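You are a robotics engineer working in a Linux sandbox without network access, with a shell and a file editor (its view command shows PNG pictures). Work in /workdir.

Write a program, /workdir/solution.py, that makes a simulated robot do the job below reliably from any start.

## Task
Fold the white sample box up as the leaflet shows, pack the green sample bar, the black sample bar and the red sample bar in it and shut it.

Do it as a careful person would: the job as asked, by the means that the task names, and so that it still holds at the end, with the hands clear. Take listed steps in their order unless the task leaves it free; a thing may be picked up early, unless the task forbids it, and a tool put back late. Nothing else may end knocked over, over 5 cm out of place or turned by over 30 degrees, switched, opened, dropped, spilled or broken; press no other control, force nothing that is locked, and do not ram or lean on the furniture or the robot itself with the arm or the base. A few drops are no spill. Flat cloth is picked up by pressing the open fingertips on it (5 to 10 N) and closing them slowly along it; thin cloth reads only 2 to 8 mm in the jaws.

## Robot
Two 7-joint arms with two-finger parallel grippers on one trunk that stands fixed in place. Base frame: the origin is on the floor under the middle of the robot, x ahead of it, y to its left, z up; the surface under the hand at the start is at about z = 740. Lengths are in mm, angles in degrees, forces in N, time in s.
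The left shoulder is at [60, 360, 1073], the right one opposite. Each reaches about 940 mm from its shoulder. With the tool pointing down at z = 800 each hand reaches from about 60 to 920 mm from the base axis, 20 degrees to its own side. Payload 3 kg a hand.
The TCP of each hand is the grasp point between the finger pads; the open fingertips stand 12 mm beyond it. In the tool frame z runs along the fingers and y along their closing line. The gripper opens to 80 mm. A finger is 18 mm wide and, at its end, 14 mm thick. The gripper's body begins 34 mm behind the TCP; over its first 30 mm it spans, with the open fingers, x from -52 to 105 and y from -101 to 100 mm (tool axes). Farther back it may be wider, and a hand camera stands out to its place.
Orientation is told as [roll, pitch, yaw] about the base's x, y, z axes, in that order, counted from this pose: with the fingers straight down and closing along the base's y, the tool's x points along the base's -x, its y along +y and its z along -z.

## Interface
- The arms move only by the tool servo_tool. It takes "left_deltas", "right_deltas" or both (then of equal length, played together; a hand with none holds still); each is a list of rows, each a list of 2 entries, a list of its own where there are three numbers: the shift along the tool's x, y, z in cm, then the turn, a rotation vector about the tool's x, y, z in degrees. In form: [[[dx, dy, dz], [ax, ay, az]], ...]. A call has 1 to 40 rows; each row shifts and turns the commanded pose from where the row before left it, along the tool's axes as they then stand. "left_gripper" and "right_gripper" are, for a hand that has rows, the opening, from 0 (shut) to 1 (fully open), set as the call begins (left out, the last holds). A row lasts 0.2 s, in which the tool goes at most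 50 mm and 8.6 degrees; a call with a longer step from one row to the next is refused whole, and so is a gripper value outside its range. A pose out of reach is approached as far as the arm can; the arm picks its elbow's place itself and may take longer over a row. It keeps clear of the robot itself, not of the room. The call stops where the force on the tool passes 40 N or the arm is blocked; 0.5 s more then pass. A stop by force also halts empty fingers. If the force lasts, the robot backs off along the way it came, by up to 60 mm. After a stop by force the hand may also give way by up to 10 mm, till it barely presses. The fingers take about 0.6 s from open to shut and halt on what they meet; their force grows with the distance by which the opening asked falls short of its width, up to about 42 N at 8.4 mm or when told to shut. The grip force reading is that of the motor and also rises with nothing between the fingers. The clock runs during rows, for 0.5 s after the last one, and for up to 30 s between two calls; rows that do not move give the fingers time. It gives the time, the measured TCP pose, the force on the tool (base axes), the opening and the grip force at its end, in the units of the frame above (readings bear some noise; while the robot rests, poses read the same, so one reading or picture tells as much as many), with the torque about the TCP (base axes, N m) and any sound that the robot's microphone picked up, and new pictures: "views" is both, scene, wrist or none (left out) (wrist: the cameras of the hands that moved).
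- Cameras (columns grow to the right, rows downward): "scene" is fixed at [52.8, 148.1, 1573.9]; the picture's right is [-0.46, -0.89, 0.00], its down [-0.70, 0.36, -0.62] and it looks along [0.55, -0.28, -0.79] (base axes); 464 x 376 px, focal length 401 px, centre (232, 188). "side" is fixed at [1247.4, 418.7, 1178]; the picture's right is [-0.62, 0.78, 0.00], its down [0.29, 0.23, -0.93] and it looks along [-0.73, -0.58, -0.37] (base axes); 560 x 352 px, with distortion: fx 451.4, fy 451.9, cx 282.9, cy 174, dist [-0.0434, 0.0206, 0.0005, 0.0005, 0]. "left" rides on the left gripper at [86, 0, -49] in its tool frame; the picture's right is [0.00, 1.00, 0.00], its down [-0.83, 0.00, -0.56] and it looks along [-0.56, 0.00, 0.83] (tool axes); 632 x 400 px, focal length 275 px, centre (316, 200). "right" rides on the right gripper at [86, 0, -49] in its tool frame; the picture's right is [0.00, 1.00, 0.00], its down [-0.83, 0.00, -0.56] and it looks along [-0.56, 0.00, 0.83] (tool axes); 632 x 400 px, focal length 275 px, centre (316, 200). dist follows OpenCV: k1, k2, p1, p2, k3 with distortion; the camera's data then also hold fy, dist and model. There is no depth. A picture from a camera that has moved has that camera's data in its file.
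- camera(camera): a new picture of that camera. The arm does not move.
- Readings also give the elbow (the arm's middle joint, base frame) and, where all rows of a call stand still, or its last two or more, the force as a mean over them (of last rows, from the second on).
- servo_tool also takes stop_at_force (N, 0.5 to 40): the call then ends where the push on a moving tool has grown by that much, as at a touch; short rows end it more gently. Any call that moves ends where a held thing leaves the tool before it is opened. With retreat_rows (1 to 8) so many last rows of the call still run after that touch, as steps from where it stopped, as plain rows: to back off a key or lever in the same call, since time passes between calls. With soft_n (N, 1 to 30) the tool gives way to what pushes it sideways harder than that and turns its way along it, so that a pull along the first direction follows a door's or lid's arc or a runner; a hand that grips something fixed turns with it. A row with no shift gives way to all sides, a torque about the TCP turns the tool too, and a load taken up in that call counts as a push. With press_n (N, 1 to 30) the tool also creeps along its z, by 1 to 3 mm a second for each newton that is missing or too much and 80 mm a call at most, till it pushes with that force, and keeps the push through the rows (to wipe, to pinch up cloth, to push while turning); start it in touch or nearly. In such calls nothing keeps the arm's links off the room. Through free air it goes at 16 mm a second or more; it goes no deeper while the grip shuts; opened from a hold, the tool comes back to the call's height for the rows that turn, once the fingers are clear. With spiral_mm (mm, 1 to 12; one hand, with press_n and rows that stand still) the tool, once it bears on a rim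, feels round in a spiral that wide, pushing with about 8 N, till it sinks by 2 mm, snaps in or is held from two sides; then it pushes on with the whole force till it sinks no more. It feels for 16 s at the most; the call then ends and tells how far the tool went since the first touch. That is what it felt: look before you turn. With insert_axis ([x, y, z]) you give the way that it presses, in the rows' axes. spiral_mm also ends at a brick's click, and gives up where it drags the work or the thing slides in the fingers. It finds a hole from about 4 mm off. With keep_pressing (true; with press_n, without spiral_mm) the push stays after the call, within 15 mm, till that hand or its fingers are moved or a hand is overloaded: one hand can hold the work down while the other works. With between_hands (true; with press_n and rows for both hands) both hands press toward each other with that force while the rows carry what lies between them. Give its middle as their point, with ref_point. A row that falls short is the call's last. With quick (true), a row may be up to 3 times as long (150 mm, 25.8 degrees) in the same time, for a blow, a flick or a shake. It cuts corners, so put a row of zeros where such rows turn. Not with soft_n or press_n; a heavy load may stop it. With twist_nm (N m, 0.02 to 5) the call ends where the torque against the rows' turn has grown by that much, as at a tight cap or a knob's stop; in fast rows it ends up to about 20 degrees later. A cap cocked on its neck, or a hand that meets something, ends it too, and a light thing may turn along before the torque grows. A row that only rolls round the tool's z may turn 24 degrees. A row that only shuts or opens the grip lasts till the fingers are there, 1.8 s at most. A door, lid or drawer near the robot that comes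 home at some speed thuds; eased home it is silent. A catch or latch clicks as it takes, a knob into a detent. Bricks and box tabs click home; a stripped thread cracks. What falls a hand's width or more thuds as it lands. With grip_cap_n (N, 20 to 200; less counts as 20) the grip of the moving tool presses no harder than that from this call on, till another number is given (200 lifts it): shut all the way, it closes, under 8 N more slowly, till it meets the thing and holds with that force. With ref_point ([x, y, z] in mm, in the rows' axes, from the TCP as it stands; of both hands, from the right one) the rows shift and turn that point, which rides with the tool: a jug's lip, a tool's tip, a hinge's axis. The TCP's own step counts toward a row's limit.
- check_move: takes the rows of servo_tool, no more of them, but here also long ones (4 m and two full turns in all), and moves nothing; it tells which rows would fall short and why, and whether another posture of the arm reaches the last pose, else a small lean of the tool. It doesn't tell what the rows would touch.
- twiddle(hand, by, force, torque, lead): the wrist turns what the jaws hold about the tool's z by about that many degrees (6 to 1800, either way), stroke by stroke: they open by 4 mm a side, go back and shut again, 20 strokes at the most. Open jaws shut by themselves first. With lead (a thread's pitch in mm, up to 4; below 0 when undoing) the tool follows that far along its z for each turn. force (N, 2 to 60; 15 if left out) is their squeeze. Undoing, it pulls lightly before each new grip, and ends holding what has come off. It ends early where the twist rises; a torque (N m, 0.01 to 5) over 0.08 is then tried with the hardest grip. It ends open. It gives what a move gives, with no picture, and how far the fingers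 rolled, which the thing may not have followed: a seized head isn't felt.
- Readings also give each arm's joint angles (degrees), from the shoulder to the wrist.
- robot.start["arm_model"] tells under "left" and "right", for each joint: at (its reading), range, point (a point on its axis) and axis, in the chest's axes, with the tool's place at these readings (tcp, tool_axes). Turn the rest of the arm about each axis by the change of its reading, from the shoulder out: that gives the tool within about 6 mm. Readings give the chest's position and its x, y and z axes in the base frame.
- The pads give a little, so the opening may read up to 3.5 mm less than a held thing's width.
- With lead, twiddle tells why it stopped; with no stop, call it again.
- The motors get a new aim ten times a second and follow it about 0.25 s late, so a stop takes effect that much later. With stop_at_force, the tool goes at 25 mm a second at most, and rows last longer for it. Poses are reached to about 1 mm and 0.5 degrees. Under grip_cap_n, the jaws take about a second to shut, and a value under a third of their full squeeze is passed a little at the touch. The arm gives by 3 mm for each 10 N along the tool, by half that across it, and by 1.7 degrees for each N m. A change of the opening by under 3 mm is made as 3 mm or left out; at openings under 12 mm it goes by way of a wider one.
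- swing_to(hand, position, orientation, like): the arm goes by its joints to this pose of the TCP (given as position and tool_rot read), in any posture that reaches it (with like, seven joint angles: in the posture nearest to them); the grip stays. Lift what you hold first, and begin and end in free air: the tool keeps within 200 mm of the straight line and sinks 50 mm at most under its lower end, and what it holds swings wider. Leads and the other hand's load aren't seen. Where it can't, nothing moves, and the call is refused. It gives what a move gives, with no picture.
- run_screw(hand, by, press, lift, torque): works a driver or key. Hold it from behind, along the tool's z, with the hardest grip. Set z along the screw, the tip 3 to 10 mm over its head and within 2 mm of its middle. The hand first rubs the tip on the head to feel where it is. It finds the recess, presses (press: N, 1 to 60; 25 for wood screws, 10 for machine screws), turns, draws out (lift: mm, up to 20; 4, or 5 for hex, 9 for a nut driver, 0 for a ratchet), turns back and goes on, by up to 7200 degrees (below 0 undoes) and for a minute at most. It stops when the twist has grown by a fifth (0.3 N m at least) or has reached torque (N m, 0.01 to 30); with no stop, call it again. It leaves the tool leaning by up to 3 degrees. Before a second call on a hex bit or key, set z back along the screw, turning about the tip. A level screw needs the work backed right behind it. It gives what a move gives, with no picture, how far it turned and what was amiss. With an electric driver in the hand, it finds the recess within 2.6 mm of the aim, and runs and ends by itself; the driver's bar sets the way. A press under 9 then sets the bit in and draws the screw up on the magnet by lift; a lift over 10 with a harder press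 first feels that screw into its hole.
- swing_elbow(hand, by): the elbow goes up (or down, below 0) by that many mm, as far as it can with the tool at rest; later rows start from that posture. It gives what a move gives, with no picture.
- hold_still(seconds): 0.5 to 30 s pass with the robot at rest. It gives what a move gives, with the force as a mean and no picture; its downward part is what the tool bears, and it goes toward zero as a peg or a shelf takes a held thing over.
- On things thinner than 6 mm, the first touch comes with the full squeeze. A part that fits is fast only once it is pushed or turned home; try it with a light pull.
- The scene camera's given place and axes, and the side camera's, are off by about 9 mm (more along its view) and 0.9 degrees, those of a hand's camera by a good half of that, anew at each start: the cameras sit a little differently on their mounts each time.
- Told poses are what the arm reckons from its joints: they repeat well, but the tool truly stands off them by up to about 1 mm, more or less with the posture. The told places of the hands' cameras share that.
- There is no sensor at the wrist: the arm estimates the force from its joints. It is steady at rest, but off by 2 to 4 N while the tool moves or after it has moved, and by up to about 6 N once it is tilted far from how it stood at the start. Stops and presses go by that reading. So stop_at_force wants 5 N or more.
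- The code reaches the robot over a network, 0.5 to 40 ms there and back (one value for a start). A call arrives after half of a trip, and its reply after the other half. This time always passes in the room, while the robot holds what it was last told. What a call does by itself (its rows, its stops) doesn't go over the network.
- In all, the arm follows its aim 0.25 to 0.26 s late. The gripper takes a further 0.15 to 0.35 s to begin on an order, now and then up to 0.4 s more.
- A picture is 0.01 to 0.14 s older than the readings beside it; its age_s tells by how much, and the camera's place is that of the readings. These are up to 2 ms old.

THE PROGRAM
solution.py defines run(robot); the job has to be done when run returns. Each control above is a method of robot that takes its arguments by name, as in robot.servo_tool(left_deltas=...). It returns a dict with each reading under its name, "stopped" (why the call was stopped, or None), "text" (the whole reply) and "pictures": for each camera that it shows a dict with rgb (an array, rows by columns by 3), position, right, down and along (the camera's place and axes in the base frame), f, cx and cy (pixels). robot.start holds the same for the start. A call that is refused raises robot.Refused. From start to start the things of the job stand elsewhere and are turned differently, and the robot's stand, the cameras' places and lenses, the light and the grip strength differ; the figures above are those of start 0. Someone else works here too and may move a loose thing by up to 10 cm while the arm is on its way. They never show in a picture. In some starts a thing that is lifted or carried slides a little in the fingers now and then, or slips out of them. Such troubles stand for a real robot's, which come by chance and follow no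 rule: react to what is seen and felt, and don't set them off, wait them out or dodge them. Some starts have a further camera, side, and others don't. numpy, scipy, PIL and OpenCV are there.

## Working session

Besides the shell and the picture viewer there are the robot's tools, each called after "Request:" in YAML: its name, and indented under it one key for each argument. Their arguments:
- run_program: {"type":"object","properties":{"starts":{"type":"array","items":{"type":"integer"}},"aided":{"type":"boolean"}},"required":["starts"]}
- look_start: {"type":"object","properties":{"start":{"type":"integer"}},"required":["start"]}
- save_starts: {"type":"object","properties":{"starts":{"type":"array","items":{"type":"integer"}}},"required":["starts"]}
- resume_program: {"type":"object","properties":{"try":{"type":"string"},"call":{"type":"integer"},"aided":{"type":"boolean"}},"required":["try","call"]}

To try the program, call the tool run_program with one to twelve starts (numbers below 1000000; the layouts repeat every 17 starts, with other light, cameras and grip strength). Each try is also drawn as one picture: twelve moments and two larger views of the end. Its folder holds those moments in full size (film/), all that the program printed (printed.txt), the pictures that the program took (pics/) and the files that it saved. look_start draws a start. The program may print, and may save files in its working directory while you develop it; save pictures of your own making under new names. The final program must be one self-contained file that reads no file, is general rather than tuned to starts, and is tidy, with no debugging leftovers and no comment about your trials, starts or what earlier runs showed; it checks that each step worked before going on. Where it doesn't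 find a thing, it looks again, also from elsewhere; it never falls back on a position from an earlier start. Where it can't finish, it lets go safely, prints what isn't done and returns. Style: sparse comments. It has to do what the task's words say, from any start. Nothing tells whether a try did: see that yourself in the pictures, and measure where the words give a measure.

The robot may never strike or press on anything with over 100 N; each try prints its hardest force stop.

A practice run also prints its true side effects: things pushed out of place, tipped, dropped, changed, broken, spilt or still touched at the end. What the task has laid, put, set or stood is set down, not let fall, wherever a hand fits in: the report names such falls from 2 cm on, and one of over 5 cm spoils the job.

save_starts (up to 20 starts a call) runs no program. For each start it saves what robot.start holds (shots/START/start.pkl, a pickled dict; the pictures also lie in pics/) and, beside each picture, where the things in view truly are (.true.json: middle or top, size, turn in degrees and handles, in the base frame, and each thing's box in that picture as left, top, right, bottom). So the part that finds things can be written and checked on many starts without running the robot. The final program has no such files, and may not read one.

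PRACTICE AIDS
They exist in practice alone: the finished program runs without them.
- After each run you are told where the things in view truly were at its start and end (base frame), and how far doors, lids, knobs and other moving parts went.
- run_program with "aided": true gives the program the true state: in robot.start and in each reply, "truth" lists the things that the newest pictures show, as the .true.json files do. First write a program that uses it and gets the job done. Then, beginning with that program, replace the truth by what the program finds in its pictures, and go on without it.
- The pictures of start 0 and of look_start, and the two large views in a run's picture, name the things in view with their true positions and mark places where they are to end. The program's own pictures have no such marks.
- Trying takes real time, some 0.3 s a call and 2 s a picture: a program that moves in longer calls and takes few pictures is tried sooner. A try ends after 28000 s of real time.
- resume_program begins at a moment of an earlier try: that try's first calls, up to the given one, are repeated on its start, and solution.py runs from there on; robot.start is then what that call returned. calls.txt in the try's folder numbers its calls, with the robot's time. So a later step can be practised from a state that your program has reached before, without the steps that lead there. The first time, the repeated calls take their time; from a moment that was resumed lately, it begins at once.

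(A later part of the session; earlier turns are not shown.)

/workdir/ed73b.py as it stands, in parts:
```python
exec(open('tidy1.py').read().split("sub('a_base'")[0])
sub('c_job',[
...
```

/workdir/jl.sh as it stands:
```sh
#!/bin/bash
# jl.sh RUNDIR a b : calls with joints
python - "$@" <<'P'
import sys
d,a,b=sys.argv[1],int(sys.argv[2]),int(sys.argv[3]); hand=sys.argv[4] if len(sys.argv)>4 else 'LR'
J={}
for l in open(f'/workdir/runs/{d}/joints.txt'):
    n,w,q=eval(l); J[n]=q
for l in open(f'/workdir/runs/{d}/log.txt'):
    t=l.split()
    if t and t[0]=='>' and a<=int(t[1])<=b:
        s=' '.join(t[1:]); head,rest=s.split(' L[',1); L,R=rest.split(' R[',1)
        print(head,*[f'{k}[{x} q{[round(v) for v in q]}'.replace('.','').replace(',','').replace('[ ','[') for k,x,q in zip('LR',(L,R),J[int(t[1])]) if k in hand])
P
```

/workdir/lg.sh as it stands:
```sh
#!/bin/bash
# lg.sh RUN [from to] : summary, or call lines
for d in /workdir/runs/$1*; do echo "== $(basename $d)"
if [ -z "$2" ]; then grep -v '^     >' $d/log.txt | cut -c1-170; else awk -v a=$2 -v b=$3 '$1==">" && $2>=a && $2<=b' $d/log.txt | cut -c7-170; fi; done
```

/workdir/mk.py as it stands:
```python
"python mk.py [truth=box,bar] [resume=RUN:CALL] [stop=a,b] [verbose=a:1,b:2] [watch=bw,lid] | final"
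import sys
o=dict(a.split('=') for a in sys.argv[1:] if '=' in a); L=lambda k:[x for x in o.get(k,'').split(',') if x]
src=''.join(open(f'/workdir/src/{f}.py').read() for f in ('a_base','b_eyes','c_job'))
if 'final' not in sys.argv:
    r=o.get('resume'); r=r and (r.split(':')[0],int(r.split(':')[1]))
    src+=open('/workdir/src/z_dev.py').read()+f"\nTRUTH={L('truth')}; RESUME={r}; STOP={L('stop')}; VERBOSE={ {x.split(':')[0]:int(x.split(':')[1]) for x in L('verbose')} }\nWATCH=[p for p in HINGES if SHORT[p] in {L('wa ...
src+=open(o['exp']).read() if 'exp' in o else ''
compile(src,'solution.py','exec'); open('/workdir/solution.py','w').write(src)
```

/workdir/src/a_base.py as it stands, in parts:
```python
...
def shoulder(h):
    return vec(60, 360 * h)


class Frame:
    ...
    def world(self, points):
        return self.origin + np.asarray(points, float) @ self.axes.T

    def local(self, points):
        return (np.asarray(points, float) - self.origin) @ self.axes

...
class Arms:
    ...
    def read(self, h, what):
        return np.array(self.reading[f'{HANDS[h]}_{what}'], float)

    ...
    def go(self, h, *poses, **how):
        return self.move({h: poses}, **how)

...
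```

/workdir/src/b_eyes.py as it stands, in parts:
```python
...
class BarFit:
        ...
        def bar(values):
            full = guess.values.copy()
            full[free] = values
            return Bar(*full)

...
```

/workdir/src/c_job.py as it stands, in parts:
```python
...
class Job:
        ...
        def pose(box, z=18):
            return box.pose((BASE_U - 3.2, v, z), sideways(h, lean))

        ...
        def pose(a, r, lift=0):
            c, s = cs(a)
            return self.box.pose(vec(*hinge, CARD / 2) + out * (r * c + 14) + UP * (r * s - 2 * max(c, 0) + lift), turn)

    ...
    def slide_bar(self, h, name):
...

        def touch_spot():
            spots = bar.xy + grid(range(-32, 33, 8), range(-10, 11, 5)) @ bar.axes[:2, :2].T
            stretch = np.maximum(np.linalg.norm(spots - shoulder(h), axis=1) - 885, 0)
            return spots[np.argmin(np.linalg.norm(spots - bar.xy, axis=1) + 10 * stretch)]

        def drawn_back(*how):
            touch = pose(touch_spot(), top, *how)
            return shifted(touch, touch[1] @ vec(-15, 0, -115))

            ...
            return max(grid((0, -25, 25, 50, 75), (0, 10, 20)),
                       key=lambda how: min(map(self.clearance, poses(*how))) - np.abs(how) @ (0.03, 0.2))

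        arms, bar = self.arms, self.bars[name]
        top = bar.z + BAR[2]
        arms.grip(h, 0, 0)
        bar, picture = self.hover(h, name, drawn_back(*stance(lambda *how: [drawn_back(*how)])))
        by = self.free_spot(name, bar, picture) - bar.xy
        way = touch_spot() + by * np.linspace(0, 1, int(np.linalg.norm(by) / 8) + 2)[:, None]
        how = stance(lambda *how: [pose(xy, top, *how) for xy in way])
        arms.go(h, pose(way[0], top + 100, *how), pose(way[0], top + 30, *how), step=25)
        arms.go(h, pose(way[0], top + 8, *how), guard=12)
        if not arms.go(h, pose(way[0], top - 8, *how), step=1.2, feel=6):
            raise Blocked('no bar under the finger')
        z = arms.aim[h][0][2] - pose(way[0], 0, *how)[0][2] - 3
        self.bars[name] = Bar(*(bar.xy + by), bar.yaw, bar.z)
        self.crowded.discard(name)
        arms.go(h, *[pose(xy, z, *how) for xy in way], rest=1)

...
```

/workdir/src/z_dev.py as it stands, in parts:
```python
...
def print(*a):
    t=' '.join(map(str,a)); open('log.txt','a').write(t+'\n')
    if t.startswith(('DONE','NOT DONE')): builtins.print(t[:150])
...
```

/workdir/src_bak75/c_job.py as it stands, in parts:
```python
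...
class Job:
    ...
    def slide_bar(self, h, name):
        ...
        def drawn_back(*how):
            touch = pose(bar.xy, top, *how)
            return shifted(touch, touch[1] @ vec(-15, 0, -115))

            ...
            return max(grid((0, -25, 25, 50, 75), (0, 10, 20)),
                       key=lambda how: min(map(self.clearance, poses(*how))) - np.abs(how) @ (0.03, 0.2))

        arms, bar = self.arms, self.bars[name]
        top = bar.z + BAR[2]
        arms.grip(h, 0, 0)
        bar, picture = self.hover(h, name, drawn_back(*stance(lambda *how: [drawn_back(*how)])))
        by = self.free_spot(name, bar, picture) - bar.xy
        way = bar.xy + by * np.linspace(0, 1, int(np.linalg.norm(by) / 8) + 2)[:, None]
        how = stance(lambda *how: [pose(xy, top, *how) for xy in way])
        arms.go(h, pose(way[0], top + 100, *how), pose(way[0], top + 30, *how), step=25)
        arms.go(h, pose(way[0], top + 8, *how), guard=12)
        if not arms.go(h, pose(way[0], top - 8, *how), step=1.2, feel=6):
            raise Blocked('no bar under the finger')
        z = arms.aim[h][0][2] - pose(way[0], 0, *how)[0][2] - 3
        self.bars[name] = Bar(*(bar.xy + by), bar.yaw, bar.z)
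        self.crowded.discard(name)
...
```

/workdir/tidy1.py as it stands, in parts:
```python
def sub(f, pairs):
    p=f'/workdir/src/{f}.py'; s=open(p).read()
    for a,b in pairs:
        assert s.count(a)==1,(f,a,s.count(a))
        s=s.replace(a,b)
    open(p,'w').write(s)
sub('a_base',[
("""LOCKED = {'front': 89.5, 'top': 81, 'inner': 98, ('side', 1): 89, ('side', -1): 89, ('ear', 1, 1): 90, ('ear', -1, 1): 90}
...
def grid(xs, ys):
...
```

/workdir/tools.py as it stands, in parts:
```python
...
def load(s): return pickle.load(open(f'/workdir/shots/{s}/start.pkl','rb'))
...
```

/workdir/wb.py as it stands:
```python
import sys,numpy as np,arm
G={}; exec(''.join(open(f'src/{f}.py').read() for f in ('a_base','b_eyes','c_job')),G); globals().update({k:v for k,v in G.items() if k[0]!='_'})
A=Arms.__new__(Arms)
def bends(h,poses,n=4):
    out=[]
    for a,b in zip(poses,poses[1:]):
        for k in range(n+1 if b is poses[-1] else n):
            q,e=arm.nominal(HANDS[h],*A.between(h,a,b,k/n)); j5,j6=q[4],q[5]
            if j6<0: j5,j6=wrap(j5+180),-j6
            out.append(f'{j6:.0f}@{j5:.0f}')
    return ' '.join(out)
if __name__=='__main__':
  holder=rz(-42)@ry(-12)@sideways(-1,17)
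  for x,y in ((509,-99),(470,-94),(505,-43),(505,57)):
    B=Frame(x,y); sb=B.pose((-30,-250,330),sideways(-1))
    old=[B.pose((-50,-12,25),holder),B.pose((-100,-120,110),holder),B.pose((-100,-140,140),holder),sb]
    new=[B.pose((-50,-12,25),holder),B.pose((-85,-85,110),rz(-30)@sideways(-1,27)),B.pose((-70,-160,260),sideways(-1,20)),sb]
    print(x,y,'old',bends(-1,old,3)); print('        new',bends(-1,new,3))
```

Request:
resume_program:
  try: "075_start58"
  call: 353
  aided: true

```text
start 58: the program ran to its end; ended at 1113 s after 157 calls; force stops 0; side effects: none; picture: runs/076_start58/film.png
truly, at the start (base frame, mm): white sample box middle [616.0, -84.0, 742.0], turned 77.0 degrees; green sample bar middle [857.0, 57.0, 749.0], turned 177.0 degrees; white sample box inside top [615.0, -84.0, 743.0], turned 77.0 degrees; black sample bar middle [883.0, -52.0, 749.0], turned 169.0 degrees; red sample bar middle [895.0, -209.0, 749.0], turned -14.0 degrees; sample box leaflet middle [622.0, -346.0, 873.0], turned -173.0 degrees; white sample box left back ear middle [495.0, -178.0, 741.0], turned to 0.0 degrees (shut 90.0, open 0.0); white sample box left lid wing middle [403.0, -147.0, 742.0], turned to 0.0 degrees (shut 90.0, open 0.0); white sample box left side middle [590.0, -200.0, 742.0], turned to 0.0 degrees (shut 90.0, open 0.0); white sample box right side middle [642.0, 31.0, 742.0], turned to 0.0 degrees (shut 90.0, open 0.0); white sample box right back ear middle [547.0, 52.0, 741.0], turned to 0.0 degrees (shut 90.0, open 0.0); white sample box right front ear middle [740.0, 9.0, 742.0], turned to -0.0 degrees (shut 90.0, open 0.0); white sample box back wall middle [520.0, -63.0, 741.0], turned to 0.0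 degrees (shut 90.0, open 0.0); white sample box right lid wing middle [451.0, 64.0, 742.0], turned to 0.0 degrees (shut 90.0, open 0.0); white sample box lid middle [430.0, -42.0, 742.0], turned to 0.0 degrees (shut 90.0, open 0.0); white sample box left front ear middle [688.0, -221.0, 742.0], turned to -0.0 degrees (shut 90.0, open 0.0)
truly, at the end (base frame, mm): white sample box middle [549.0, 58.0, 741.0], turned 90.0 degrees; green sample bar middle [543.0, 118.0, 752.0], turned 90.0 degrees; white sample box inside top [547.0, 58.0, 743.0], turned 90.0 degrees; black sample bar middle [545.0, -4.0, 752.0], turned 90.0 degrees; red sample bar middle [545.0, 56.0, 752.0], turned 90.0 degrees; white sample box right lid wing middle [546.0, 150.0, 765.0], turned to 87.4 degrees (shut 90.0, open 0.0); white sample box wall top middle [622.0, 58.0, 785.0], turned to 88.4 degrees (shut 90.0, open 0.0); white sample box right side middle [548.0, 154.0, 763.0], turned to 89.4 degrees (shut 90.0, open 0.0); white sample box left lid wing middle [546.0, -35.0, 765.0], turned to 87.4 degrees (shut 90.0, open 0.0); white sample box right front ear middle [622.0, 128.0, 763.0], turned to 89.5 degrees (shut 90.0, open 0.0); white sample box left side middle [549.0, -39.0, 763.0], turned to 89.5 degrees (shut 90.0, open 0.0); white sample box left front ear middle [622.0, -12.0, 763.0], turned to 89.5 degrees (shut 90.0, open 0.0); white sample box lid middle [544.0, 58.0, 781.0], turned to 92.2 degrees (shut 90.0, open 0.0); white sample box inner wall middle [618.0, 58.0, 764.0], turned to 90.7 degrees (shut 90.0, open 0.0); white sample box front wall middle [625.0, 58.0, 763.0], turned to 89.3 degrees (shut 90.0, open 0.0); white sample box right back ear middle [476.0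, 130.0, 763.0], turned to 91.1 degrees (shut 90.0, open 0.0)
truly, parts that move: white sample box left back ear turns from 90 (shut) to 0 (open) degrees: 0 at the start, 0 to 158.2 on the way, 92.1 at the end; white sample box left lid wing turns from 90 (shut) to 0 (open) degrees: 0 at the start, 0 to 91 on the way, 87.4 at the end; white sample box left side turns from 90 (shut) to 0 (open) degrees: 0 at the start, 0 to 129.7 on the way, 89.5 at the end; white sample box right side turns from 90 (shut) to 0 (open) degrees: 0 at the start, 0 to 133.2 on the way, 89.4 at the end; white sample box right back ear turns from 90 (shut) to 0 (open) degrees: 0 at the start, 0 to 156.2 on the way, 91.1 at the end; white sample box right front ear turns from 90 (shut) to 0 (open) degrees: -0 at the start, -0 to 138.5 on the way, 89.5 at the end; white sample box back wall turns from 90 (shut) to 0 (open) degrees: 0 at the start, -0.9 to 90.7 on the way, 90.4 at the end; white sample box right lid wing turns from 90 (shut) to 0 (open) degrees: 0 at the start, -1.1 to 89.8 on the way, 87.4 at the end
DONE 1113
```

```bash
cd /workdir && ./lg.sh 076; ./jl.sh 076_start58 354 366 L
```

```text
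== 076_start58
356 786s survey 0 (545,59,0) fw=90 wt=78 iw=98 bw=38 lf=100 s+=89 fe+=90 be+=92 w+=45 s-=89 fe-=90 be-=93 w-=46  
362 796s the back wall 0 (545,59,0)   
372 820s the black bar 1 (545,59,0)   
378 831s the black bar 2 (545,59,0)   
389 855s the black bar 3 (545,59,0)   
399 879s the black bar 4 (545,59,0)   
410 904s the black bar 5 (545,59,0)   
420 927s the black bar 6 (545,59,0)   
430 949s the black bar 7 (545,59,0)   
445 978s the black bar 8 (545,59,0)   
453 994s the red bar 1 (545,59,0)   
463 1020s the red bar 2 (545,59,0)   
478 1049s the red bar 3 (545,59,0)   
494 1080s the lid 1 (548,58,0) bw=89 lid=77 w+=87 w-=87  
   ! 496 stopped in row 2 (left hand): the force on the tool changed by as much
510 1113s the lid 2 (549,58,0) wt=88 iw=91 lid=92 lf=66 ERR w+-11 w--9 
DONE 1113
354 view L[-51 135 280] F[-1 -1 -0] g57 q[20 -11 1 137 0 54 -68]
357 view L[115 11 380] F[-0 1 -1] g57 q[24 20 3 82 -1 78 26]
360 view L[-50 135 279] F[0 -1 -0] g57 q[18 -11 3 138 1 53 -69]
363 slide_bar L[-50 135 279] F[0 -0 -0] g0 q[18 -11 3 138 1 53 -70]
364 hover L[276 40 92] F[-1 3 0] g0 q[20 54 -6 91 -25 -13 -154]
366 slide_bar L[365 12 53] F[-3 1 1] g0 q[14 80 8 48 -22 7 -167]
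```

```bash
cd /workdir && ./jl.sh 076_start58 366 432 | grep -v "view\|straighten" | cut -c1-170; python - <<'P'
import pickle,numpy as np
L=pickle.load(open('/workdir/runs/076_start58/looks.pkl','rb'))
for l in L: print(l['call'],np.round(l['state']['bars'].get('black',[0]*4)[1:4]), l['truth'].get('black sample bar',{}).get('centre'))
P
```

```text
366 slide_bar L[365 12 53] F[-3 1 1] g0 q[14 80 8 48 -22 7 -167] R[-27 -251 330] F[0 -0 1] g0 q[28 -12 -8 130 -1 61 -69]
367 slide_bar L[365 11 32] F[-1 2 -0] g0 q[14 85 9 41 -22 8 -168] R[-27 -251 330] F[-0 -1 1] g0 q[28 -12 -8 130 -1 61 -69]
368 slide_bar L[366 11 26] F[-3 1 1] g0 q[14 88 10 38 -21 9 -169] R[-27 -251 330] F[0 -0 0] g0 q[28 -12 -8 130 -1 61 -69]
369 slide_bar L[214 50 17] F[-1 -0 -1] g0 q[9 60 16 73 -18 50 -171] R[-27 -251 330] F[2 -1 -1] g0 q[28 -12 -8 130 -1 61 -69]
379 slide_bar L[-51 134 279] F[-1 0 0] g0 q[10 -12 11 138 2 53 -70] R[-49 -136 280] F[2 -2 -2] g0 q[31 -2 2 128 0 55 -57]
380 hover L[272 38 95] F[-1 2 -2] g0 q[18 53 -4 90 -35 -8 -146] R[-28 -251 329] F[-0 -1 -2] g0 q[25 -11 -4 130 -1 61 -69]
382 slide_bar L[362 12 54] F[-2 -0 0] g0 q[12 79 12 49 -30 8 -162] R[-28 -251 329] F[-0 -1 -1] g0 q[25 -11 -4 130 -1 61 -69]
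383 slide_bar L[362 12 32] F[-2 0 0] g0 q[12 84 12 43 -29 9 -164] R[-28 -251 329] F[-0 -0 -1] g0 q[25 -11 -4 130 -1 61 -69]
384 slide_bar L[363 11 25] F[-2 1 1] g0 q[12 86 13 40 -29 10 -165] R[-28 -251 329] F[0 -0 -1] g0 q[25 -11 -4 130 -1 61 -69]
385 slide_bar L[221 71 16] F[1 -1 -1] g0 q[4 61 20 72 -23 51 -169] R[-28 -251 329] F[1 -1 -1] g0 q[25 -11 -4 130 -1 61 -69]
390 slide_bar L[-51 134 280] F[1 -1 -0] g0 q[19 -11 2 138 0 54 -69] R[-48 -135 280] F[1 -2 -0] g0 q[30 -2 3 128 0 55 -57]
391 hover L[268 34 102] F[-2 1 0] g0 q[16 50 1 92 -22 -3 -161] R[-28 -250 330] F[1 -2 -0] g0 q[24 -11 -4 130 -1 62 -69]
393 slide_bar L[354 15 54] F[-1 2 -0] g0 q[14 75 8 54 -18 11 -169] R[-28 -250 330] F[1 -1 -1] g0 q[24 -11 -4 130 -1 62 -69]
394 slide_bar L[354 15 31] F[-3 1 -2] g0 q[14 79 8 49 -18 11 -170] R[-28 -250 330] F[1 -1 -0] g0 q[24 -11 -4 130 -1 62 -69]
395 slide_bar L[355 15 25] F[-2 2 -1] g0 q[14 81 8 47 -18 12 -170] R[-28 -250 330] F[1 -1 -1] g0 q[24 -11 -4 130 -1 62 -69]
396 slide_bar L[214 53 16] F[1 0 -1] g0 q[10 59 14 74 -16 49 -172] R[-28 -250 330] F[1 -2 -1] g0 q[24 -11 -4 130 -1 62 -69]
400 slide_bar L[-53 135 278] F[1 -2 -1] g0 q[13 -12 8 138 2 54 -70] R[-49 -136 280] F[2 -0 -1] g0 q[29 -3 4 128 0 55 -57]
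401 hover L[260 13 102] F[-2 2 0] g0 q[16 51 3 91 -28 -2 -157] R[-28 -250 330] F[2 -1 -1] g0 q[23 -12 -3 130 -1 61 -69]
403 slide_bar L[346 1 54] F[-1 -0 -2] g0 q[12 75 12 54 -26 13 -166] R[-28 -250 330] F[1 -2 -2] g0 q[23 -12 -3 130 -1 61 -69]
404 slide_bar L[346 1 32] F[-1 0 -0] g0 q[13 78 12 50 -26 13 -166] R[-28 -250 330] F[1 -2 -1] g0 q[23 -12 -3 130 -1 61 -69]
405 slide_bar L[347 1 25] F[-2 2 -1] g0 q[13 80 12 48 -26 13 -167] R[-28 -250 330] F[1 -2 -1] g0 q[23 -12 -3 130 -1 61 -69]
406 slide_bar L[214 49 18] F[-0 0 1] g0 q[7 61 18 71 -20 52 -170] R[-28 -250 330] F[1 -2 -2] g0 q[23 -12 -3 130 -1 61 -69]
411 slide_bar L[-51 134 280] F[0 -0 0] g0 q[20 -11 1 137 0 54 -69] R[-48 -136 280] F[1 -1 -1] g0 q[28 -3 4 128 0 54 -57]
412 hover L[261 15 103] F[-1 1 -1] g0 q[18 50 1 92 -19 -2 -164] R[-27 -250 330] F[-0 -3 -0] g0 q[22 -11 -2 130 -1 62 -69]
414 slide_bar L[340 -14 53] F[-1 1 -0] g0 q[16 74 8 55 -19 13 -169] R[-27 -250 330] F[-0 -3 -0] g0 q[22 -11 -2 130 -1 62 -69]
415 slide_bar L[339 -14 32] F[-1 1 1] g0 q[16 78 8 51 -19 13 -170] R[-27 -250 330] F[-0 -3 -0] g0 q[22 -11 -2 130 -1 62 -69]
416 slide_bar L[340 -14 25] F[-1 0 2] g0 q[16 79 8 50 -19 13 -170] R[-27 -250 330] F[-0 -3 -0] g0 q[22 -11 -2 130 -1 62 -69]
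417 slide_bar L[209 15 17] F[1 0 1] g0 q[13 61 14 69 -16 51 -173] R[-27 -250 330] F[-0 -3 -0] g0 q[22 -11 -2 130 -1 62 -69]
421 slide_bar L[-52 134 280] F[-0 0 -0] g0 q[14 -12 7 138 2 54 -70] R[-50 -135 281] F[1 0 -1] g0 q[28 -3 5 128 0 55 -57]
422 hover L[257 13 102] F[-0 -0 -0] g0 q[14 50 5 91 -26 1 -160] R[-27 -250 329] F[2 -0 -1] g0 q[22 -12 -2 130 0 61 -70]
424 slide_bar L[339 -15 52] F[-2 1 -0] g0 q[14 75 12 54 -25 14 -166] R[-28 -250 329] F[2 -0 -2] g0 q[22 -11 -2 130 0 61 -70]
425 slide_bar L[338 -15 29] F[-3 2 -0] g0 q[14 78 12 50 -25 14 -167] R[-27 -250 329] F[2 -0 -2] g0 q[22 -12 -2 130 0 61 -70]
426 slide_bar L[339 -15 25] F[-1 2 -1] g0 q[14 80 12 49 -25 14 -167] R[-27 -250 329] F[2 -0 -1] g0 q[22 -12 -2 130 0 61 -70]
427 slide_bar L[219 35 19] F[3 -0 6] g0 q[9 62 18 68 -20 52 -171] R[-28 -250 329] F[2 0 -1] g0 q[22 -11 -2 130 0 61 -70]
431 carry_bar L[-53 135 277] F[0 -2 2] g54 q[6 -12 14 138 4 54 -72] R[-49 -136 280] F[1 -0 -2] g0 q[27 -3 6 128 0 54 -57]
432 hover L[231 29 111] F[1 -1 1] g54 q[15 54 10 66 -10 60 -71] R[-27 -250 330] F[1 -2 -2] g0 q[21 -11 -1 130 0 62 -70]
356 [884. -53.  79.] [914.0, 32.0, 749.0]
362 [912.  31.  77.] [914.0, 32.0, 749.0]
372 [764.  72.  80.] [911.0, 33.0, 749.0]
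378 [908.  30.  81.] [911.0, 33.0, 749.0]
389 [770.  93.  79.] [903.0, 37.0, 749.0]
399 [763.  76.  80.] [897.0, 38.0, 749.0]
410 [768.  88.  82.] [893.0, 40.0, 749.0]
420 [763.  69.  82.] [889.0, 41.0, 749.0]
430 [769.  90.  81.] [777.0, 88.0, 749.0]
445 [541.  16.  -1.] [541.0, 16.0, 752.0]
453 [540.  15.  -0.] [542.0, -2.0, 752.0]
463 [540.  -3.   0.] [542.0, -2.0, 752.0]
478 [541.  -4.  -0.] [542.0, -2.0, 752.0]
494 [541.  -2.  -1.] [545.0, -4.0, 752.0]
510 [541.  -2.  -1.] [545.0, -4.0, 752.0]
```

```bash
cd /workdir && cat > sl.py <<'P'
import pickle,glob,re,sys,numpy as np
for d in sorted(sum([glob.glob(f'runs/{r}*_start*') for r in sys.argv[1:]],[])):
    try: L=pickle.load(open(d+'/looks.pkl','rb'))
    except Exception: continue
    lines=[l for l in open(d+'/log.txt') if l.split() and l.split()[0]=='>']
    for l0,l in zip(L,L[1:]):
        sl=[x for x in lines if l0['call']<int(x.split()[1])<l['call'] and x.split()[2]=='slide_bar']
        if len(sl)<5: continue
        name=l['doing'].split()[2]
        a,b=[x['truth'].get(name+' sample bar',{}).get('centre') for x in (l0,l)]
        P=[re.findall(r'[LR]\[([^\]]*)\] F\[([^\]]*)\]',x) for x in sl[-2:]]
        k=int(float(P[1][1][0].split()[2])<float(P[1][0][0].split()[2]))
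        want=np.array(l['state']['bars'][name][1:3]) if name in l['state']['bars'] else np.zeros(2)
        print(d[5:].replace('start',''),name,'LR'[k],a and a[:2],'lag',b and round(np.linalg.norm(want-b[:2])),'of',a and round(np.linalg.norm(want-a[:2])),*[f'z{p[k][0].split()[2]} F{p[k][1].split()[2]}' for p in P])
P
python sl.py 071 075
```

```text
071_31 green R [807.0, -18.0] lag 0 of 61 z22. F0. z19. F2.
071_31 black R [840.0, -198.0] lag 1 of 39 z21. F1. z19. F5.
071_32 green L [810.0, 40.0] lag 3 of 61 z21. F1. z18. F8.
071_32 black R [827.0, -74.0] lag 2 of 58 z21. F-1. z18. F5.
071_32 red R [797.0, -228.0] lag 1 of 30 z21. F-1. z21. F6.
071_41 green L [857.0, 57.0] lag 1 of 94 z23. F-1. z19. F3.
071_41 black R [810.0, -95.0] lag 1 of 35 z21. F0. z19. F4.
071_41 red R [895.0, -209.0] lag 4 of 144 z25. F1. z19. F4.
071_50 green L [813.0, 100.0] lag 2 of 51 z20. F-0. z18. F4.
071_50 red R [770.0, -251.0] lag 2 of 31 z21. F1. z21. F5.
071_51 green L [807.0, 24.0] lag 6 of 62 z21. F1. z19. F6.
071_51 black R [825.0, -121.0] lag 8 of 40 z20. F2. z18. F6.
071_54 green R [790.0, -53.0] lag 2 of 31 z20. F-1. z19. F4.
071_55 green R [834.0, -71.0] lag 5 of 64 z21. F1. z18. F4.
071_55 black R [893.0, -207.0] lag 1 of 90 z22. F2. z18. F3.
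071_55 red R [830.0, -381.0] lag 10 of 32 z19. F0. z18. F7.
071_56 green L [780.0, 52.0] lag 3 of 31 z18. F3. z17. F6.
071_56 black R [825.0, -107.0] lag 3 of 49 z21. F-2. z19. F3.
071_61 green L [777.0, 25.0] lag 2 of 31 z21. F2. z19. F5.
071_61 black R [774.0, -197.0] lag 3 of 36 z18. F2. z18. F6.
071_61 red R [851.0, -73.0] lag 2 of 81 z22. F1. z18. F5.
075_45 green L [858.0, 65.0] lag 2 of 92 z22. F2. z18. F4.
075_45 black L [837.0, 30.0] lag 4 of 83 z21. F2. z18. F5.
075_45 red R [863.0, -209.0] lag 3 of 100 z21. F3. z18. F7.
075_47 green L [881.0, 57.0] lag 2 of 116 z25. F0. z20. F3.
075_47 black R [887.0, -55.0] lag 3 of 122 z24. F2. z18. F6.
075_52 green R [806.0, -3.0] lag 1 of 67 z21. F0. z18. F3.
075_52 black R [852.0, -123.0] lag 1 of 66 z22. F-0. z18. F4.
075_52 red R [846.0, -342.0] lag 3 of 99 z20. F1. z18. F4.
075_53 green R [797.0, -16.0] lag 1 of 54 z21. F-1. z19. F4.
075_57 green L [863.0, 33.0] lag 3 of 107 z23. F4. z18. F5.
075_57 black R [887.0, -113.0] lag 3 of 103 z23. F3. z19. F4.
075_57 red R [850.0, -226.0] lag 1 of 64 z21. F1. z19. F5.
075_58 green L [857.0, 57.0] lag 3 of 94 z24. F1. z19. F4.
075_59 green L [831.0, 69.0] lag 7 of 63 z22. F2. z19. F4.
075_59 black R [819.0, -60.0] lag 4 of 57 z21. F1. z19. F4.
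075_60 green L [801.0, 40.0] lag 2 of 51 z21. F1. z19. F4.
075_60 black R [830.0, -33.0] lag 3 of 77 z22. F1. z18. F6.
075_60 red R [820.0, -295.0] lag 2 of 41 z21. F2. z21. F4.
075_63 green R [775.0, -4.0] lag 2 of 40 z20. F1. z19. F4.
075_63 black R [821.0, -178.0] lag 2 of 26 z20. F2. z19. F6.
075_63 red R [827.0, -312.0] lag 3 of 14 z19. F0. z19. F4.
075_67 green L [813.0, 101.0] lag 3 of 42 z20. F0. z19. F3.
075_67 red R [770.0, -251.0] lag 1 of 29 z20. F1. z20. F6.
```

```bash
cd /workdir
python - <<'P'
exec(open('tidy1.py').read().split("sub('a_base'")[0])
sub('c_job',[
("""        z = arms.aim[h][0][2] - pose(way[0], 0, *how)[0][2] - 3
""","""        press = np.interp(np.linalg.norm(way[0] - shoulder(h)), (850, 890), (3, 7))  # a stretched arm is softer
        z = arms.aim[h][0][2] - pose(way[0], 0, *how)[0][2] - press
"""),
])
P
python mk.py resume=075_start58:353
```

```text
(no output)
```

Request:
resume_program:
  try: "075_start58"
  call: 353
  aided: true

```text
start 58: the program ran to its end; ended at 1018 s after 109 calls; force stops 0; side effects: none; picture: runs/077_start58/film.png
truly, at the start (base frame, mm): white sample box middle [616.0, -84.0, 742.0], turned 77.0 degrees; green sample bar middle [857.0, 57.0, 749.0], turned 177.0 degrees; white sample box inside top [615.0, -84.0, 743.0], turned 77.0 degrees; black sample bar middle [883.0, -52.0, 749.0], turned 169.0 degrees; red sample bar middle [895.0, -209.0, 749.0], turned -14.0 degrees; sample box leaflet middle [622.0, -346.0, 873.0], turned -173.0 degrees; white sample box left back ear middle [495.0, -178.0, 741.0], turned to 0.0 degrees (shut 90.0, open 0.0); white sample box left lid wing middle [403.0, -147.0, 742.0], turned to 0.0 degrees (shut 90.0, open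 0.0); white sample box left side middle [590.0, -200.0, 742.0], turned to 0.0 degrees (shut 90.0, open 0.0); white sample box right side middle [642.0, 31.0, 742.0], turned to 0.0 degrees (shut 90.0, open 0.0); white sample box right back ear middle [547.0, 52.0, 741.0], turned to 0.0 degrees (shut 90.0, open 0.0); white sample box right front ear middle [740.0, 9.0, 742.0], turned to -0.0 degrees (shut 90.0, open 0.0); white sample box back wall middle [520.0, -63.0, 741.0], turned to 0.0 degrees (shut 90.0, open 0.0); white sample box right lid wing middle [451.0, 64.0, 742.0], turned to 0.0 degrees (shut 90.0, open 0.0); white sample box lid middle [430.0, -42.0, 742.0], turned to 0.0 degrees (shut 90.0, open 0.0); white sample box left front ear middle [688.0, -221.0, 742.0], turned to -0.0 degrees (shut 90.0, open 0.0)
truly, at the end (base frame, mm): white sample box middle [545.0, 59.0, 741.0], turned 90.0 degrees; green sample bar middle [539.0, 98.0, 752.0], turned 90.0 degrees; white sample box inside top [543.0, 59.0, 743.0], turned 90.0 degrees; black sample bar middle [891.0, 37.0, 749.0], turned 168.0 degrees; red sample bar middle [895.0, -209.0, 749.0], turned -14.0 degrees; white sample box right lid wing middle [385.0, 161.0, 826.0], turned to 45.2 degrees (shut 90.0, open 0.0); white sample box left lid wing middle [387.0, -46.0, 826.0], turned to 46.1 degrees (shut 90.0, open 0.0); white sample box lid flap middle [339.0, 58.0, 873.0], turned to 100.4 degrees (shut 90.0, open 0.0); white sample box right side middle [544.0, 156.0, 763.0], turned to 88.6 degrees (shut 90.0, open 0.0); white sample box right back ear middle [472.0, 131.0, 763.0], turned to 91.5 degrees (shut 90.0, open 0.0); white sample box left side middle [545.0, -38.0, 763.0], turned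 to 88.6 degrees (shut 90.0, open 0.0); white sample box left back ear middle [473.0, -14.0, 763.0], turned to 92.7 degrees (shut 90.0, open 0.0); white sample box lid middle [380.0, 58.0, 816.0], turned to -0.1 degrees (shut 90.0, open 0.0); white sample box wall top middle [618.0, 59.0, 785.0], turned to 77.9 degrees (shut 90.0, open 0.0); white sample box back wall middle [451.0, 58.0, 756.0], turned to 40.4 degrees (shut 90.0, open 0.0); white sample box inner wall middle [614.0, 59.0, 765.0], turned to 100.9 degrees (shut 90.0, open 0.0)
truly, parts that move: white sample box left back ear turns from 90 (shut) to 0 (open) degrees: 0 at the start, 0 to 92.7 on the way, 92.7 at the end; white sample box left lid wing turns from 90 (shut) to 0 (open) degrees: 0 at the start, 0 to 46.1 on the way, 46.1 at the end; white sample box left side turns from 90 (shut) to 0 (open) degrees: 0 at the start, 0 to 88.6 on the way, 88.6 at the end; white sample box right side turns from 90 (shut) to 0 (open) degrees: 0 at the start, 0 to 88.6 on the way, 88.6 at the end; white sample box right back ear turns from 90 (shut) to 0 (open) degrees: 0 at the start, 0 to 91.5 on the way, 91.5 at the end; white sample box right front ear turns from 90 (shut) to 0 (open) degrees: -0 at the start, -0 to -0 on the way, -0 at the end; white sample box back wall turns from 90 (shut) to 0 (open) degrees: 0 at the start, 0 to 40.4 on the way, 40.4 at the end; white sample box right lid wing turns from 90 (shut) to 0 (open) degrees: 0 at the start, 0 to 45.2 on the way, 45.2 at the end
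NOT DONE packing the black bar it did not work after several tries
```

```bash
cd /workdir && ./lg.sh 077 | cut -c1-200; ./jl.sh 077_start58 362 400 L | grep -v "view\|straighten" | cut -c1-170; python sl.py 077
```

```text
== 077_start58
356 786s survey 0 (545,59,0) fw=90 wt=78 iw=101 bw=40 lf=100 s+=89 fe+=90 be+=92 w+=45 s-=89 fe-=90 be-=93 w-=46  
362 795s the back wall 0 (545,59,0)   
373 820s the black bar 1 (545,59,0)   
379 831s the black bar 2 (545,59,0)   
389 854s the black bar 3 (545,59,0)   
400 878s the black bar 4 (545,59,0)   
410 902s the black bar 5 (545,59,0)   
421 926s the black bar 6 (545,59,0)   
431 950s the black bar 7 (545,59,0)   
441 972s the black bar 8 (545,59,0)   
452 996s the black bar 9 (545,59,0)   
462 1018s the black bar 10 (545,59,0)   
NOT DONE packing the black bar it did not work after several tries
363 slide_bar L[-52 134 279] F[-0 -2 -0] g0 q[18 -11 3 138 1 54 -70]
364 hover L[276 41 93] F[-2 1 1] g0 q[20 54 -5 91 -22 -12 -157]
366 slide_bar L[366 13 53] F[-2 2 -1] g0 q[13 80 9 47 -24 7 -166]
367 slide_bar L[366 13 32] F[-1 2 -0] g0 q[13 86 10 40 -23 8 -167]
368 slide_bar L[367 12 26] F[-2 2 2] g0 q[14 89 11 36 -23 10 -169]
369 slide_bar L[214 49 13] F[-0 -1 0] g0 q[8 61 17 72 -20 50 -170]
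380 slide_bar L[-52 135 280] F[-1 1 0] g0 q[19 -12 2 138 0 53 -69]
381 hover L[273 40 93] F[-1 2 -1] g0 q[18 53 -4 91 -27 -10 -154]
383 slide_bar L[363 12 52] F[-2 -0 1] g0 q[14 79 8 49 -21 8 -168]
384 slide_bar L[362 12 30] F[-2 0 -0] g0 q[14 83 9 44 -21 8 -169]
385 slide_bar L[362 11 25] F[-2 0 1] g0 q[14 85 9 42 -21 9 -169]
386 slide_bar L[221 70 12] F[1 -1 -1] g0 q[8 60 15 72 -17 49 -171]
390 slide_bar L[-53 134 277] F[0 0 -0] g0 q[10 -12 11 138 3 53 -70]
391 hover L[272 37 97] F[-1 2 0] g0 q[16 52 -1 90 -34 -6 -149]
393 slide_bar L[360 10 53] F[-1 1 -2] g0 q[12 78 12 49 -28 10 -164]
394 slide_bar L[360 10 31] F[-2 3 -1] g0 q[12 83 12 44 -28 10 -165]
395 slide_bar L[360 10 25] F[-3 3 0] g0 q[12 85 13 42 -28 11 -166]
396 slide_bar L[219 61 12] F[1 -1 0] g0 q[5 62 20 71 -22 51 -170]
077_58 black L [914.0, 32.0] lag 152 of 155 z26. F2. z13. F0.
077_58 black L [911.0, 33.0] lag 149 of 152 z25. F1. z12. F-1.
077_58 black L [908.0, 34.0] lag 145 of 148 z25. F0. z12. F0.
077_58 black L [905.0, 34.0] lag 143 of 146 z25. F0. z14. F0.
077_58 black L [903.0, 35.0] lag 142 of 143 z25. F1. z13. F2.
077_58 black L [902.0, 35.0] lag 139 of 143 z25. F-0. z13. F-1.
077_58 black L [898.0, 36.0] lag 135 of 139 z25. F1. z13. F1.
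077_58 black L [894.0, 36.0] lag 134 of 135 z25. F-1. z14. F1.
077_58 black L [893.0, 37.0] lag 133 of 135 z25. F1. z14. F1.
```

```bash
cd /workdir && cat > ct.py <<'P'
exec(open('wb.py').read().split("if __name__")[0])
import pickle,glob,re
for d in sorted(sum([glob.glob(f'runs/{r}*') for r in sys.argv[1:]],[])):
    L=pickle.load(open(d+'/looks.pkl','rb')); J={eval(l)[0]:eval(l)[2] for l in open(d+'/joints.txt')}
    lines=[l for l in open(d+'/log.txt') if l.split() and l.split()[0]=='>']
    for l0,l in zip(L,L[1:]):
        sl=[x for x in lines if l0['call']<int(x.split()[1])<l['call'] and x.split()[2]=='slide_bar']
        if len(sl)<5: continue
        name=l['doing'].split()[2]; t=l0['truth'].get(name+' sample bar'); t1=l['truth'].get(name+' sample bar')
        if not t or not t1: continue
        B=Frame(*t['centre'][:2],t['yaw']+90); box=Frame(*l0['state']['box'][1:4])
        P=re.findall(r'[LR]\[([^\]]*)\] F',sl[-2]); k=int(float(P[1].split()[2])<float(P[0].split()[2]))
        tip=box.world(np.array(P[k].split(),float)); _,R,_=arm.fk(('left','right')[k],J[int(sl[-2].split()[1])][k])
        C=np.array([(x,y,0) for x in(-8,8) for y in(-13,13)])@R.T+tip; C=C[np.argsort(C[:,2])]
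        print(d[5:],name,'tilt %.0f'%np.degrees(np.arccos(-R[2,2])),'tip',B.local(tip).round(),'corners',B.local(C[0]).round(),B.local(C[1]).round(),'moved',round(np.linalg.norm(np.array(t1['centre'])-t['centre'])))
P
python ct.py 076 077 075_start47 075_start57
```

```text
075_start47 green tilt 35 tip [-1.  0. 25.] corners [12. -7. 20.] [-2. 15. 20.] moved 115
075_start47 black tilt 39 tip [-1.  2. 24.] corners [13.  6. 19.] [ -7. -11.  19.] moved 125
075_start57 green tilt 32 tip [-2. -2. 23.] corners [-6. 12. 19.] [-11. -14.  19.] moved 104
075_start57 black tilt 31 tip [ 3.  0. 23.] corners [ -4. -13.  19.] [18.  2. 19.] moved 102
075_start57 red tilt 13 tip [-1.  0. 21.] corners [ 8. 12. 19.] [-16.   2.  19.] moved 63
076_start58 black tilt 47 tip [-32. -10.  26.] corners [-20. -17.  20.] [-45. -14.  20.] moved 3
076_start58 black tilt 45 tip [-31. -10.  25.] corners [-45. -14.  19.] [-19. -17.  19.] moved 9
076_start58 black tilt 41 tip [-31.  -9.  25.] corners [-45. -13.  20.] [-19. -17.  20.] moved 6
076_start58 black tilt 40 tip [-16.  -8.  25.] corners [ -5. -17.  20.] [-30. -11.  20.] moved 4
076_start58 black tilt 39 tip [ 1. -9. 25.] corners [ 12. -18.  20.] [-13. -12.  20.] moved 4
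076_start58 black tilt 39 tip [ 3. -6. 25.] corners [-11.  -9.  20.] [ 14. -15.  20.] moved 121
076_start58 red tilt 27 tip [ 1. -0. 24.] corners [ 4. 13. 18.] [-13.  -5.  23.] moved 144
077_start58 black tilt 47 tip [-33.  -9.  26.] corners [-46. -13.  20.] [-21. -16.  20.] moved 3
077_start58 black tilt 45 tip [-31. -11.  25.] corners [-19. -18.  19.] [-45. -15.  19.] moved 3
077_start58 black tilt 44 tip [-29. -10.  25.] corners [-17. -17.  19.] [-43. -13.  19.] moved 3
077_start58 black tilt 42 tip [-31. -12.  25.] corners [-19. -19.  20.] [-44. -16.  20.] moved 2
077_start58 black tilt 42 tip [-33. -10.  25.] corners [-21. -17.  20.] [-47. -14.  20.] moved 1
077_start58 black tilt 41 tip [-32.  -9.  25.] corners [-20. -16.  20.] [-46. -13.  20.] moved 4
077_start58 black tilt 40 tip [-23. -10.  25.] corners [-36. -14.  20.] [-11. -18.  20.] moved 4
077_start58 black tilt 39 tip [-6. -9. 25.] corners [-19. -13.  20.] [  6. -17.  20.] moved 1
077_start58 black tilt 39 tip [ -0. -10.  25.] corners [ 12. -18.  20.] [-14. -14.  20.] moved 2
```

```bash
cd /workdir
python - <<'P'
exec(open('tidy1.py').read().split("sub('a_base'")[0])
sub('c_job',[
("""        def touch_spot():
            spots = bar.xy + grid(range(-32, 33, 8), range(-10, 11, 5)) @ bar.axes[:2, :2].T
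            stretch = np.maximum(np.linalg.norm(spots - shoulder(h), axis=1) - 885, 0)
            return spots[np.argmin(np.linalg.norm(spots - bar.xy, axis=1) + 10 * stretch)]

""","""        def off_middle(axes):
            # As far toward the shoulder as the reach needs, with the fingertips' lowest corner still on the top.
            corner = axes[:2, :2] @ (-np.sign(axes[2, :2]) * (8, 13))
            offsets = grid(range(-36, 37, 3), range(-12, 13, 3)) @ bar.axes[:2, :2].T - corner
            stretch = np.maximum(np.linalg.norm(bar.xy + offsets - shoulder(h), axis=1) - 895, 0)
            return offsets[np.argmin(np.linalg.norm(offsets, axis=1) + 10 * stretch)]

"""),
("touch = pose(touch_spot(), top, *how)","touch = pose(bar.xy, top, *how)"),
("way = touch_spot() + by *","way = bar.xy + by *"),
("""        arms.go(h, pose(way[0], top + 100, *how), pose""","""        way += off_middle(pose(bar.xy, top, *how)[1])
        arms.go(h, pose(way[0], top + 100, *how), pose"""),
("(850, 890), (3, 7))","(860, 900), (3, 5))"),
])
P
python mk.py resume=075_start58:353
```

```text
(no output)
```

Request:
resume_program:
  try: "075_start58"
  call: 353
  aided: true

```text
start 58: the program ran to its end; ended at 1104 s after 159 calls; force stops 0; side effects: none; picture: runs/078_start58/film.png
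truly, at the start (base frame, mm): white sample box middle [616.0, -84.0, 742.0], turned 77.0 degrees; green sample bar middle [857.0, 57.0, 749.0], turned 177.0 degrees; white sample box inside top [615.0, -84.0, 743.0], turned 77.0 degrees; black sample bar middle [883.0, -52.0, 749.0], turned 169.0 degrees; red sample bar middle [895.0, -209.0, 749.0], turned -14.0 degrees; sample box leaflet middle [622.0, -346.0, 873.0], turned -173.0 degrees; white sample box left back ear middle [495.0, -178.0, 741.0], turned to 0.0 degrees (shut 90.0, open 0.0); white sample box left lid wing middle [403.0, -147.0, 742.0], turned to 0.0 degrees (shut 90.0, open 0.0); white sample box left side middle [590.0, -200.0, 742.0], turned to 0.0 degrees (shut 90.0, open 0.0); white sample box right side middle [642.0, 31.0, 742.0], turned to 0.0 degrees (shut 90.0, open 0.0); white sample box right back ear middle [547.0, 52.0, 741.0], turned to 0.0 degrees (shut 90.0, open 0.0); white sample box right front ear middle [740.0, 9.0, 742.0], turned to -0.0 degrees (shut 90.0, open 0.0); white sample box back wall middle [520.0, -63.0, 741.0], turned to 0.0 degrees (shut 90.0, open 0.0); white sample box right lid wing middle [451.0, 64.0, 742.0], turned to 0.0 degrees (shut 90.0, open 0.0); white sample box lid middle [430.0, -42.0, 742.0], turned to 0.0 degrees (shut 90.0, open 0.0); white sample box left front ear middle [688.0, -221.0, 742.0], turned to -0.0 degrees (shut 90.0, open 0.0)
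truly, at the end (base frame, mm): white sample box middle [549.0, 57.0, 741.0], turned 90.0 degrees; green sample bar middle [543.0, 116.0, 752.0], turned 90.0 degrees; white sample box inside top [547.0, 57.0, 743.0], turned 90.0 degrees; black sample bar middle [545.0, -5.0, 752.0], turned 90.0 degrees; red sample bar middle [542.0, 57.0, 752.0], turned 90.0 degrees; white sample box wall top middle [622.0, 58.0, 785.0], turned to 87.4 degrees (shut 90.0, open 0.0); white sample box right lid wing middle [546.0, 150.0, 765.0], turned to 87.4 degrees (shut 90.0, open 0.0); white sample box left lid wing middle [546.0, -35.0, 765.0], turned to 87.4 degrees (shut 90.0, open 0.0); white sample box right side middle [548.0, 154.0, 763.0], turned to 89.5 degrees (shut 90.0, open 0.0); white sample box left side middle [549.0, -39.0, 763.0], turned to 89.5 degrees (shut 90.0, open 0.0); white sample box lid middle [544.0, 57.0, 781.0], turned to 92.2 degrees (shut 90.0, open 0.0); white sample box inner wall middle [618.0, 58.0, 764.0], turned to 91.7 degrees (shut 90.0, open 0.0); white sample box front wall middle [625.0, 58.0, 763.0], turned to 89.3 degrees (shut 90.0, open 0.0); white sample box right back ear middle [476.0, 129.0, 763.0], turned to 91.6 degrees (shut 90.0, open 0.0); white sample box left back ear middle [477.0, -15.0, 763.0], turned to 92.2 degrees (shut 90.0, open 0.0); white sample box lid flap middle [611.0, 58.0, 761.0], turned to 100.3 degrees (shut 90.0, open 0.0)
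truly, parts that move: white sample box left back ear turns from 90 (shut) to 0 (open) degrees: 0 at the start, 0 to 92.7 on the way, 92.2 at the end; white sample box left lid wing turns from 90 (shut) to 0 (open) degrees: 0 at the start, 0 to 87.4 on the way, 87.4 at the end; white sample box left side turns from 90 (shut) to 0 (open) degrees: 0 at the start, 0 to 89.5 on the way, 89.5 at the end; white sample box right side turns from 90 (shut) to 0 (open) degrees: 0 at the start, 0 to 89.5 on the way, 89.5 at the end; white sample box right back ear turns from 90 (shut) to 0 (open) degrees: 0 at the start, 0 to 92.1 on the way, 91.6 at the end; white sample box right front ear turns from 90 (shut) to 0 (open) degrees: -0 at the start, -0 to -0 on the way, -0 at the end; white sample box back wall turns from 90 (shut) to 0 (open) degrees: 0 at the start, 0 to 90.7 on the way, 90.4 at the end; white sample box right lid wing turns from 90 (shut) to 0 (open) degrees: 0 at the start, 0 to 87.4 on the way, 87.4 at the end
DONE 1104
```

```bash
cd /workdir && ./lg.sh 078 | cut -c1-200; python ct.py 078;  ./jl.sh 078_start58 362 390 L | grep -v "view\|straighten" | cut -c1-170
```

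```text
== 078_start58
356 786s survey 0 (545,59,0) fw=90 wt=78 iw=101 bw=40 lf=100 s+=89 fe+=90 be+=92 w+=45 s-=89 fe-=90 be-=93 w-=46  
362 796s the back wall 0 (545,59,0)   
372 819s the black bar 1 (545,59,0)   
378 829s the black bar 2 (545,59,0)   
389 853s the black bar 3 (545,59,0)   
   bar error 389 black [-6. -6.  0. -1.] [909.0, 34.0, 749.0] 0
399 877s the black bar 4 (545,59,0)   
410 903s the black bar 5 (545,59,0)   
420 927s the black bar 6 (545,59,0)   
435 955s the black bar 7 (545,59,0)   
443 970s the red bar 1 (545,59,0)   
453 996s the red bar 2 (545,59,0)   
packing the red bar: the bar has moved
465 1012s the red bar 3 (545,59,0)   
480 1041s the red bar 4 (545,59,0)   
496 1072s the lid 1 (548,57,0) bw=89 lid=76 w+=87 w-=87  
512 1104s the lid 2 (549,57,0) wt=87 iw=92 lid=92 ERR lf-35 w+-11 w--10 
DONE 1104
078_start58 black tilt 47 tip [-22.  -8.  26.] corners [-10. -16.  20.] [-36. -11.  20.] moved 3
078_start58 black tilt 47 tip [-22.  -9.  26.] corners [-36. -13.  20.] [-10. -17.  20.] moved 2
078_start58 black tilt 46 tip [-22.  -8.  26.] corners [-35. -12.  20.] [-10. -16.  20.] moved 3
078_start58 black tilt 45 tip [-16.  -7.  26.] corners [ -4. -15.  20.] [-30. -11.  20.] moved 15
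078_start58 black tilt 43 tip [ 1.  0. 25.] corners [-13.  -3.  20.] [13. -9. 20.] moved 135
078_start58 red tilt 28 tip [ 1. -1. 24.] corners [ 4. 13. 18.] [-13.  -5.  23.] moved 141
363 slide_bar L[-52 135 280] F[0 -1 0] g0 q[18 -12 3 138 1 53 -69]
364 hover L[278 10 91] F[-3 2 0] g0 q[22 56 -6 87 -26 -11 -153]
366 slide_bar L[364 1 53] F[-1 2 2] g0 q[14 81 9 45 -23 8 -167]
367 slide_bar L[364 1 31] F[-1 2 0] g0 q[15 87 10 38 -22 9 -169]
368 slide_bar L[366 1 26] F[-2 2 2] g0 q[15 91 11 32 -21 11 -171]
369 slide_bar L[213 40 16] F[0 -1 0] g0 q[9 61 17 71 -19 51 -171]
379 slide_bar L[-50 135 280] F[0 -1 1] g0 q[7 -12 14 138 3 54 -72]
380 hover L[276 10 90] F[-3 2 -0] g0 q[21 56 -6 85 -38 -11 -141]
382 slide_bar L[362 2 52] F[-3 2 0] g0 q[12 81 13 46 -33 8 -161]
383 slide_bar L[362 2 30] F[-1 1 1] g0 q[12 86 14 39 -32 9 -163]
384 slide_bar L[362 2 26] F[-2 0 2] g0 q[12 88 14 37 -31 9 -164]
385 slide_bar L[221 61 16] F[0 -0 -1] g0 q[4 62 22 70 -25 53 -169]
390 slide_bar L[-51 134 280] F[-0 -0 -0] g0 q[20 -11 1 137 0 54 -69]
```

```bash
cd /workdir
python - <<'P'
exec(open('tidy1.py').read().split("sub('a_base'")[0])
sub('c_job',[
("""            offsets = grid(range(-36, 37, 3), range(-12, 13, 3)) @ bar.axes[:2, :2].T - corner
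            stretch = np.maximum(np.linalg.norm(bar.xy + offsets - shoulder(h), axis=1) - 895, 0)
            return offsets[np.argmin(np.linalg.norm(offsets, axis=1) + 10 * stretch)]
""","""            offsets = grid(range(-36, 37, 2), range(-12, 13, 2)) @ bar.axes[:2, :2].T - corner
            stretch = np.maximum(np.linalg.norm(bar.xy + offsets - shoulder(h), axis=1) - 901, 0)
            return offsets[np.argmin(np.abs(offsets @ bar.axes[:2, :2]) @ (0.1, 1) + 10 * stretch)]
"""),
("""        press = np.interp(np.linalg.norm(way[0] - shoulder(h)), (860, 900), (3, 5))  # a stretched arm is softer
""",""),
("[0][2] - press\n","[0][2] - 3\n"),
])
P
python mk.py resume=075_start58:353 stop=red
```

```text
(no output)
```

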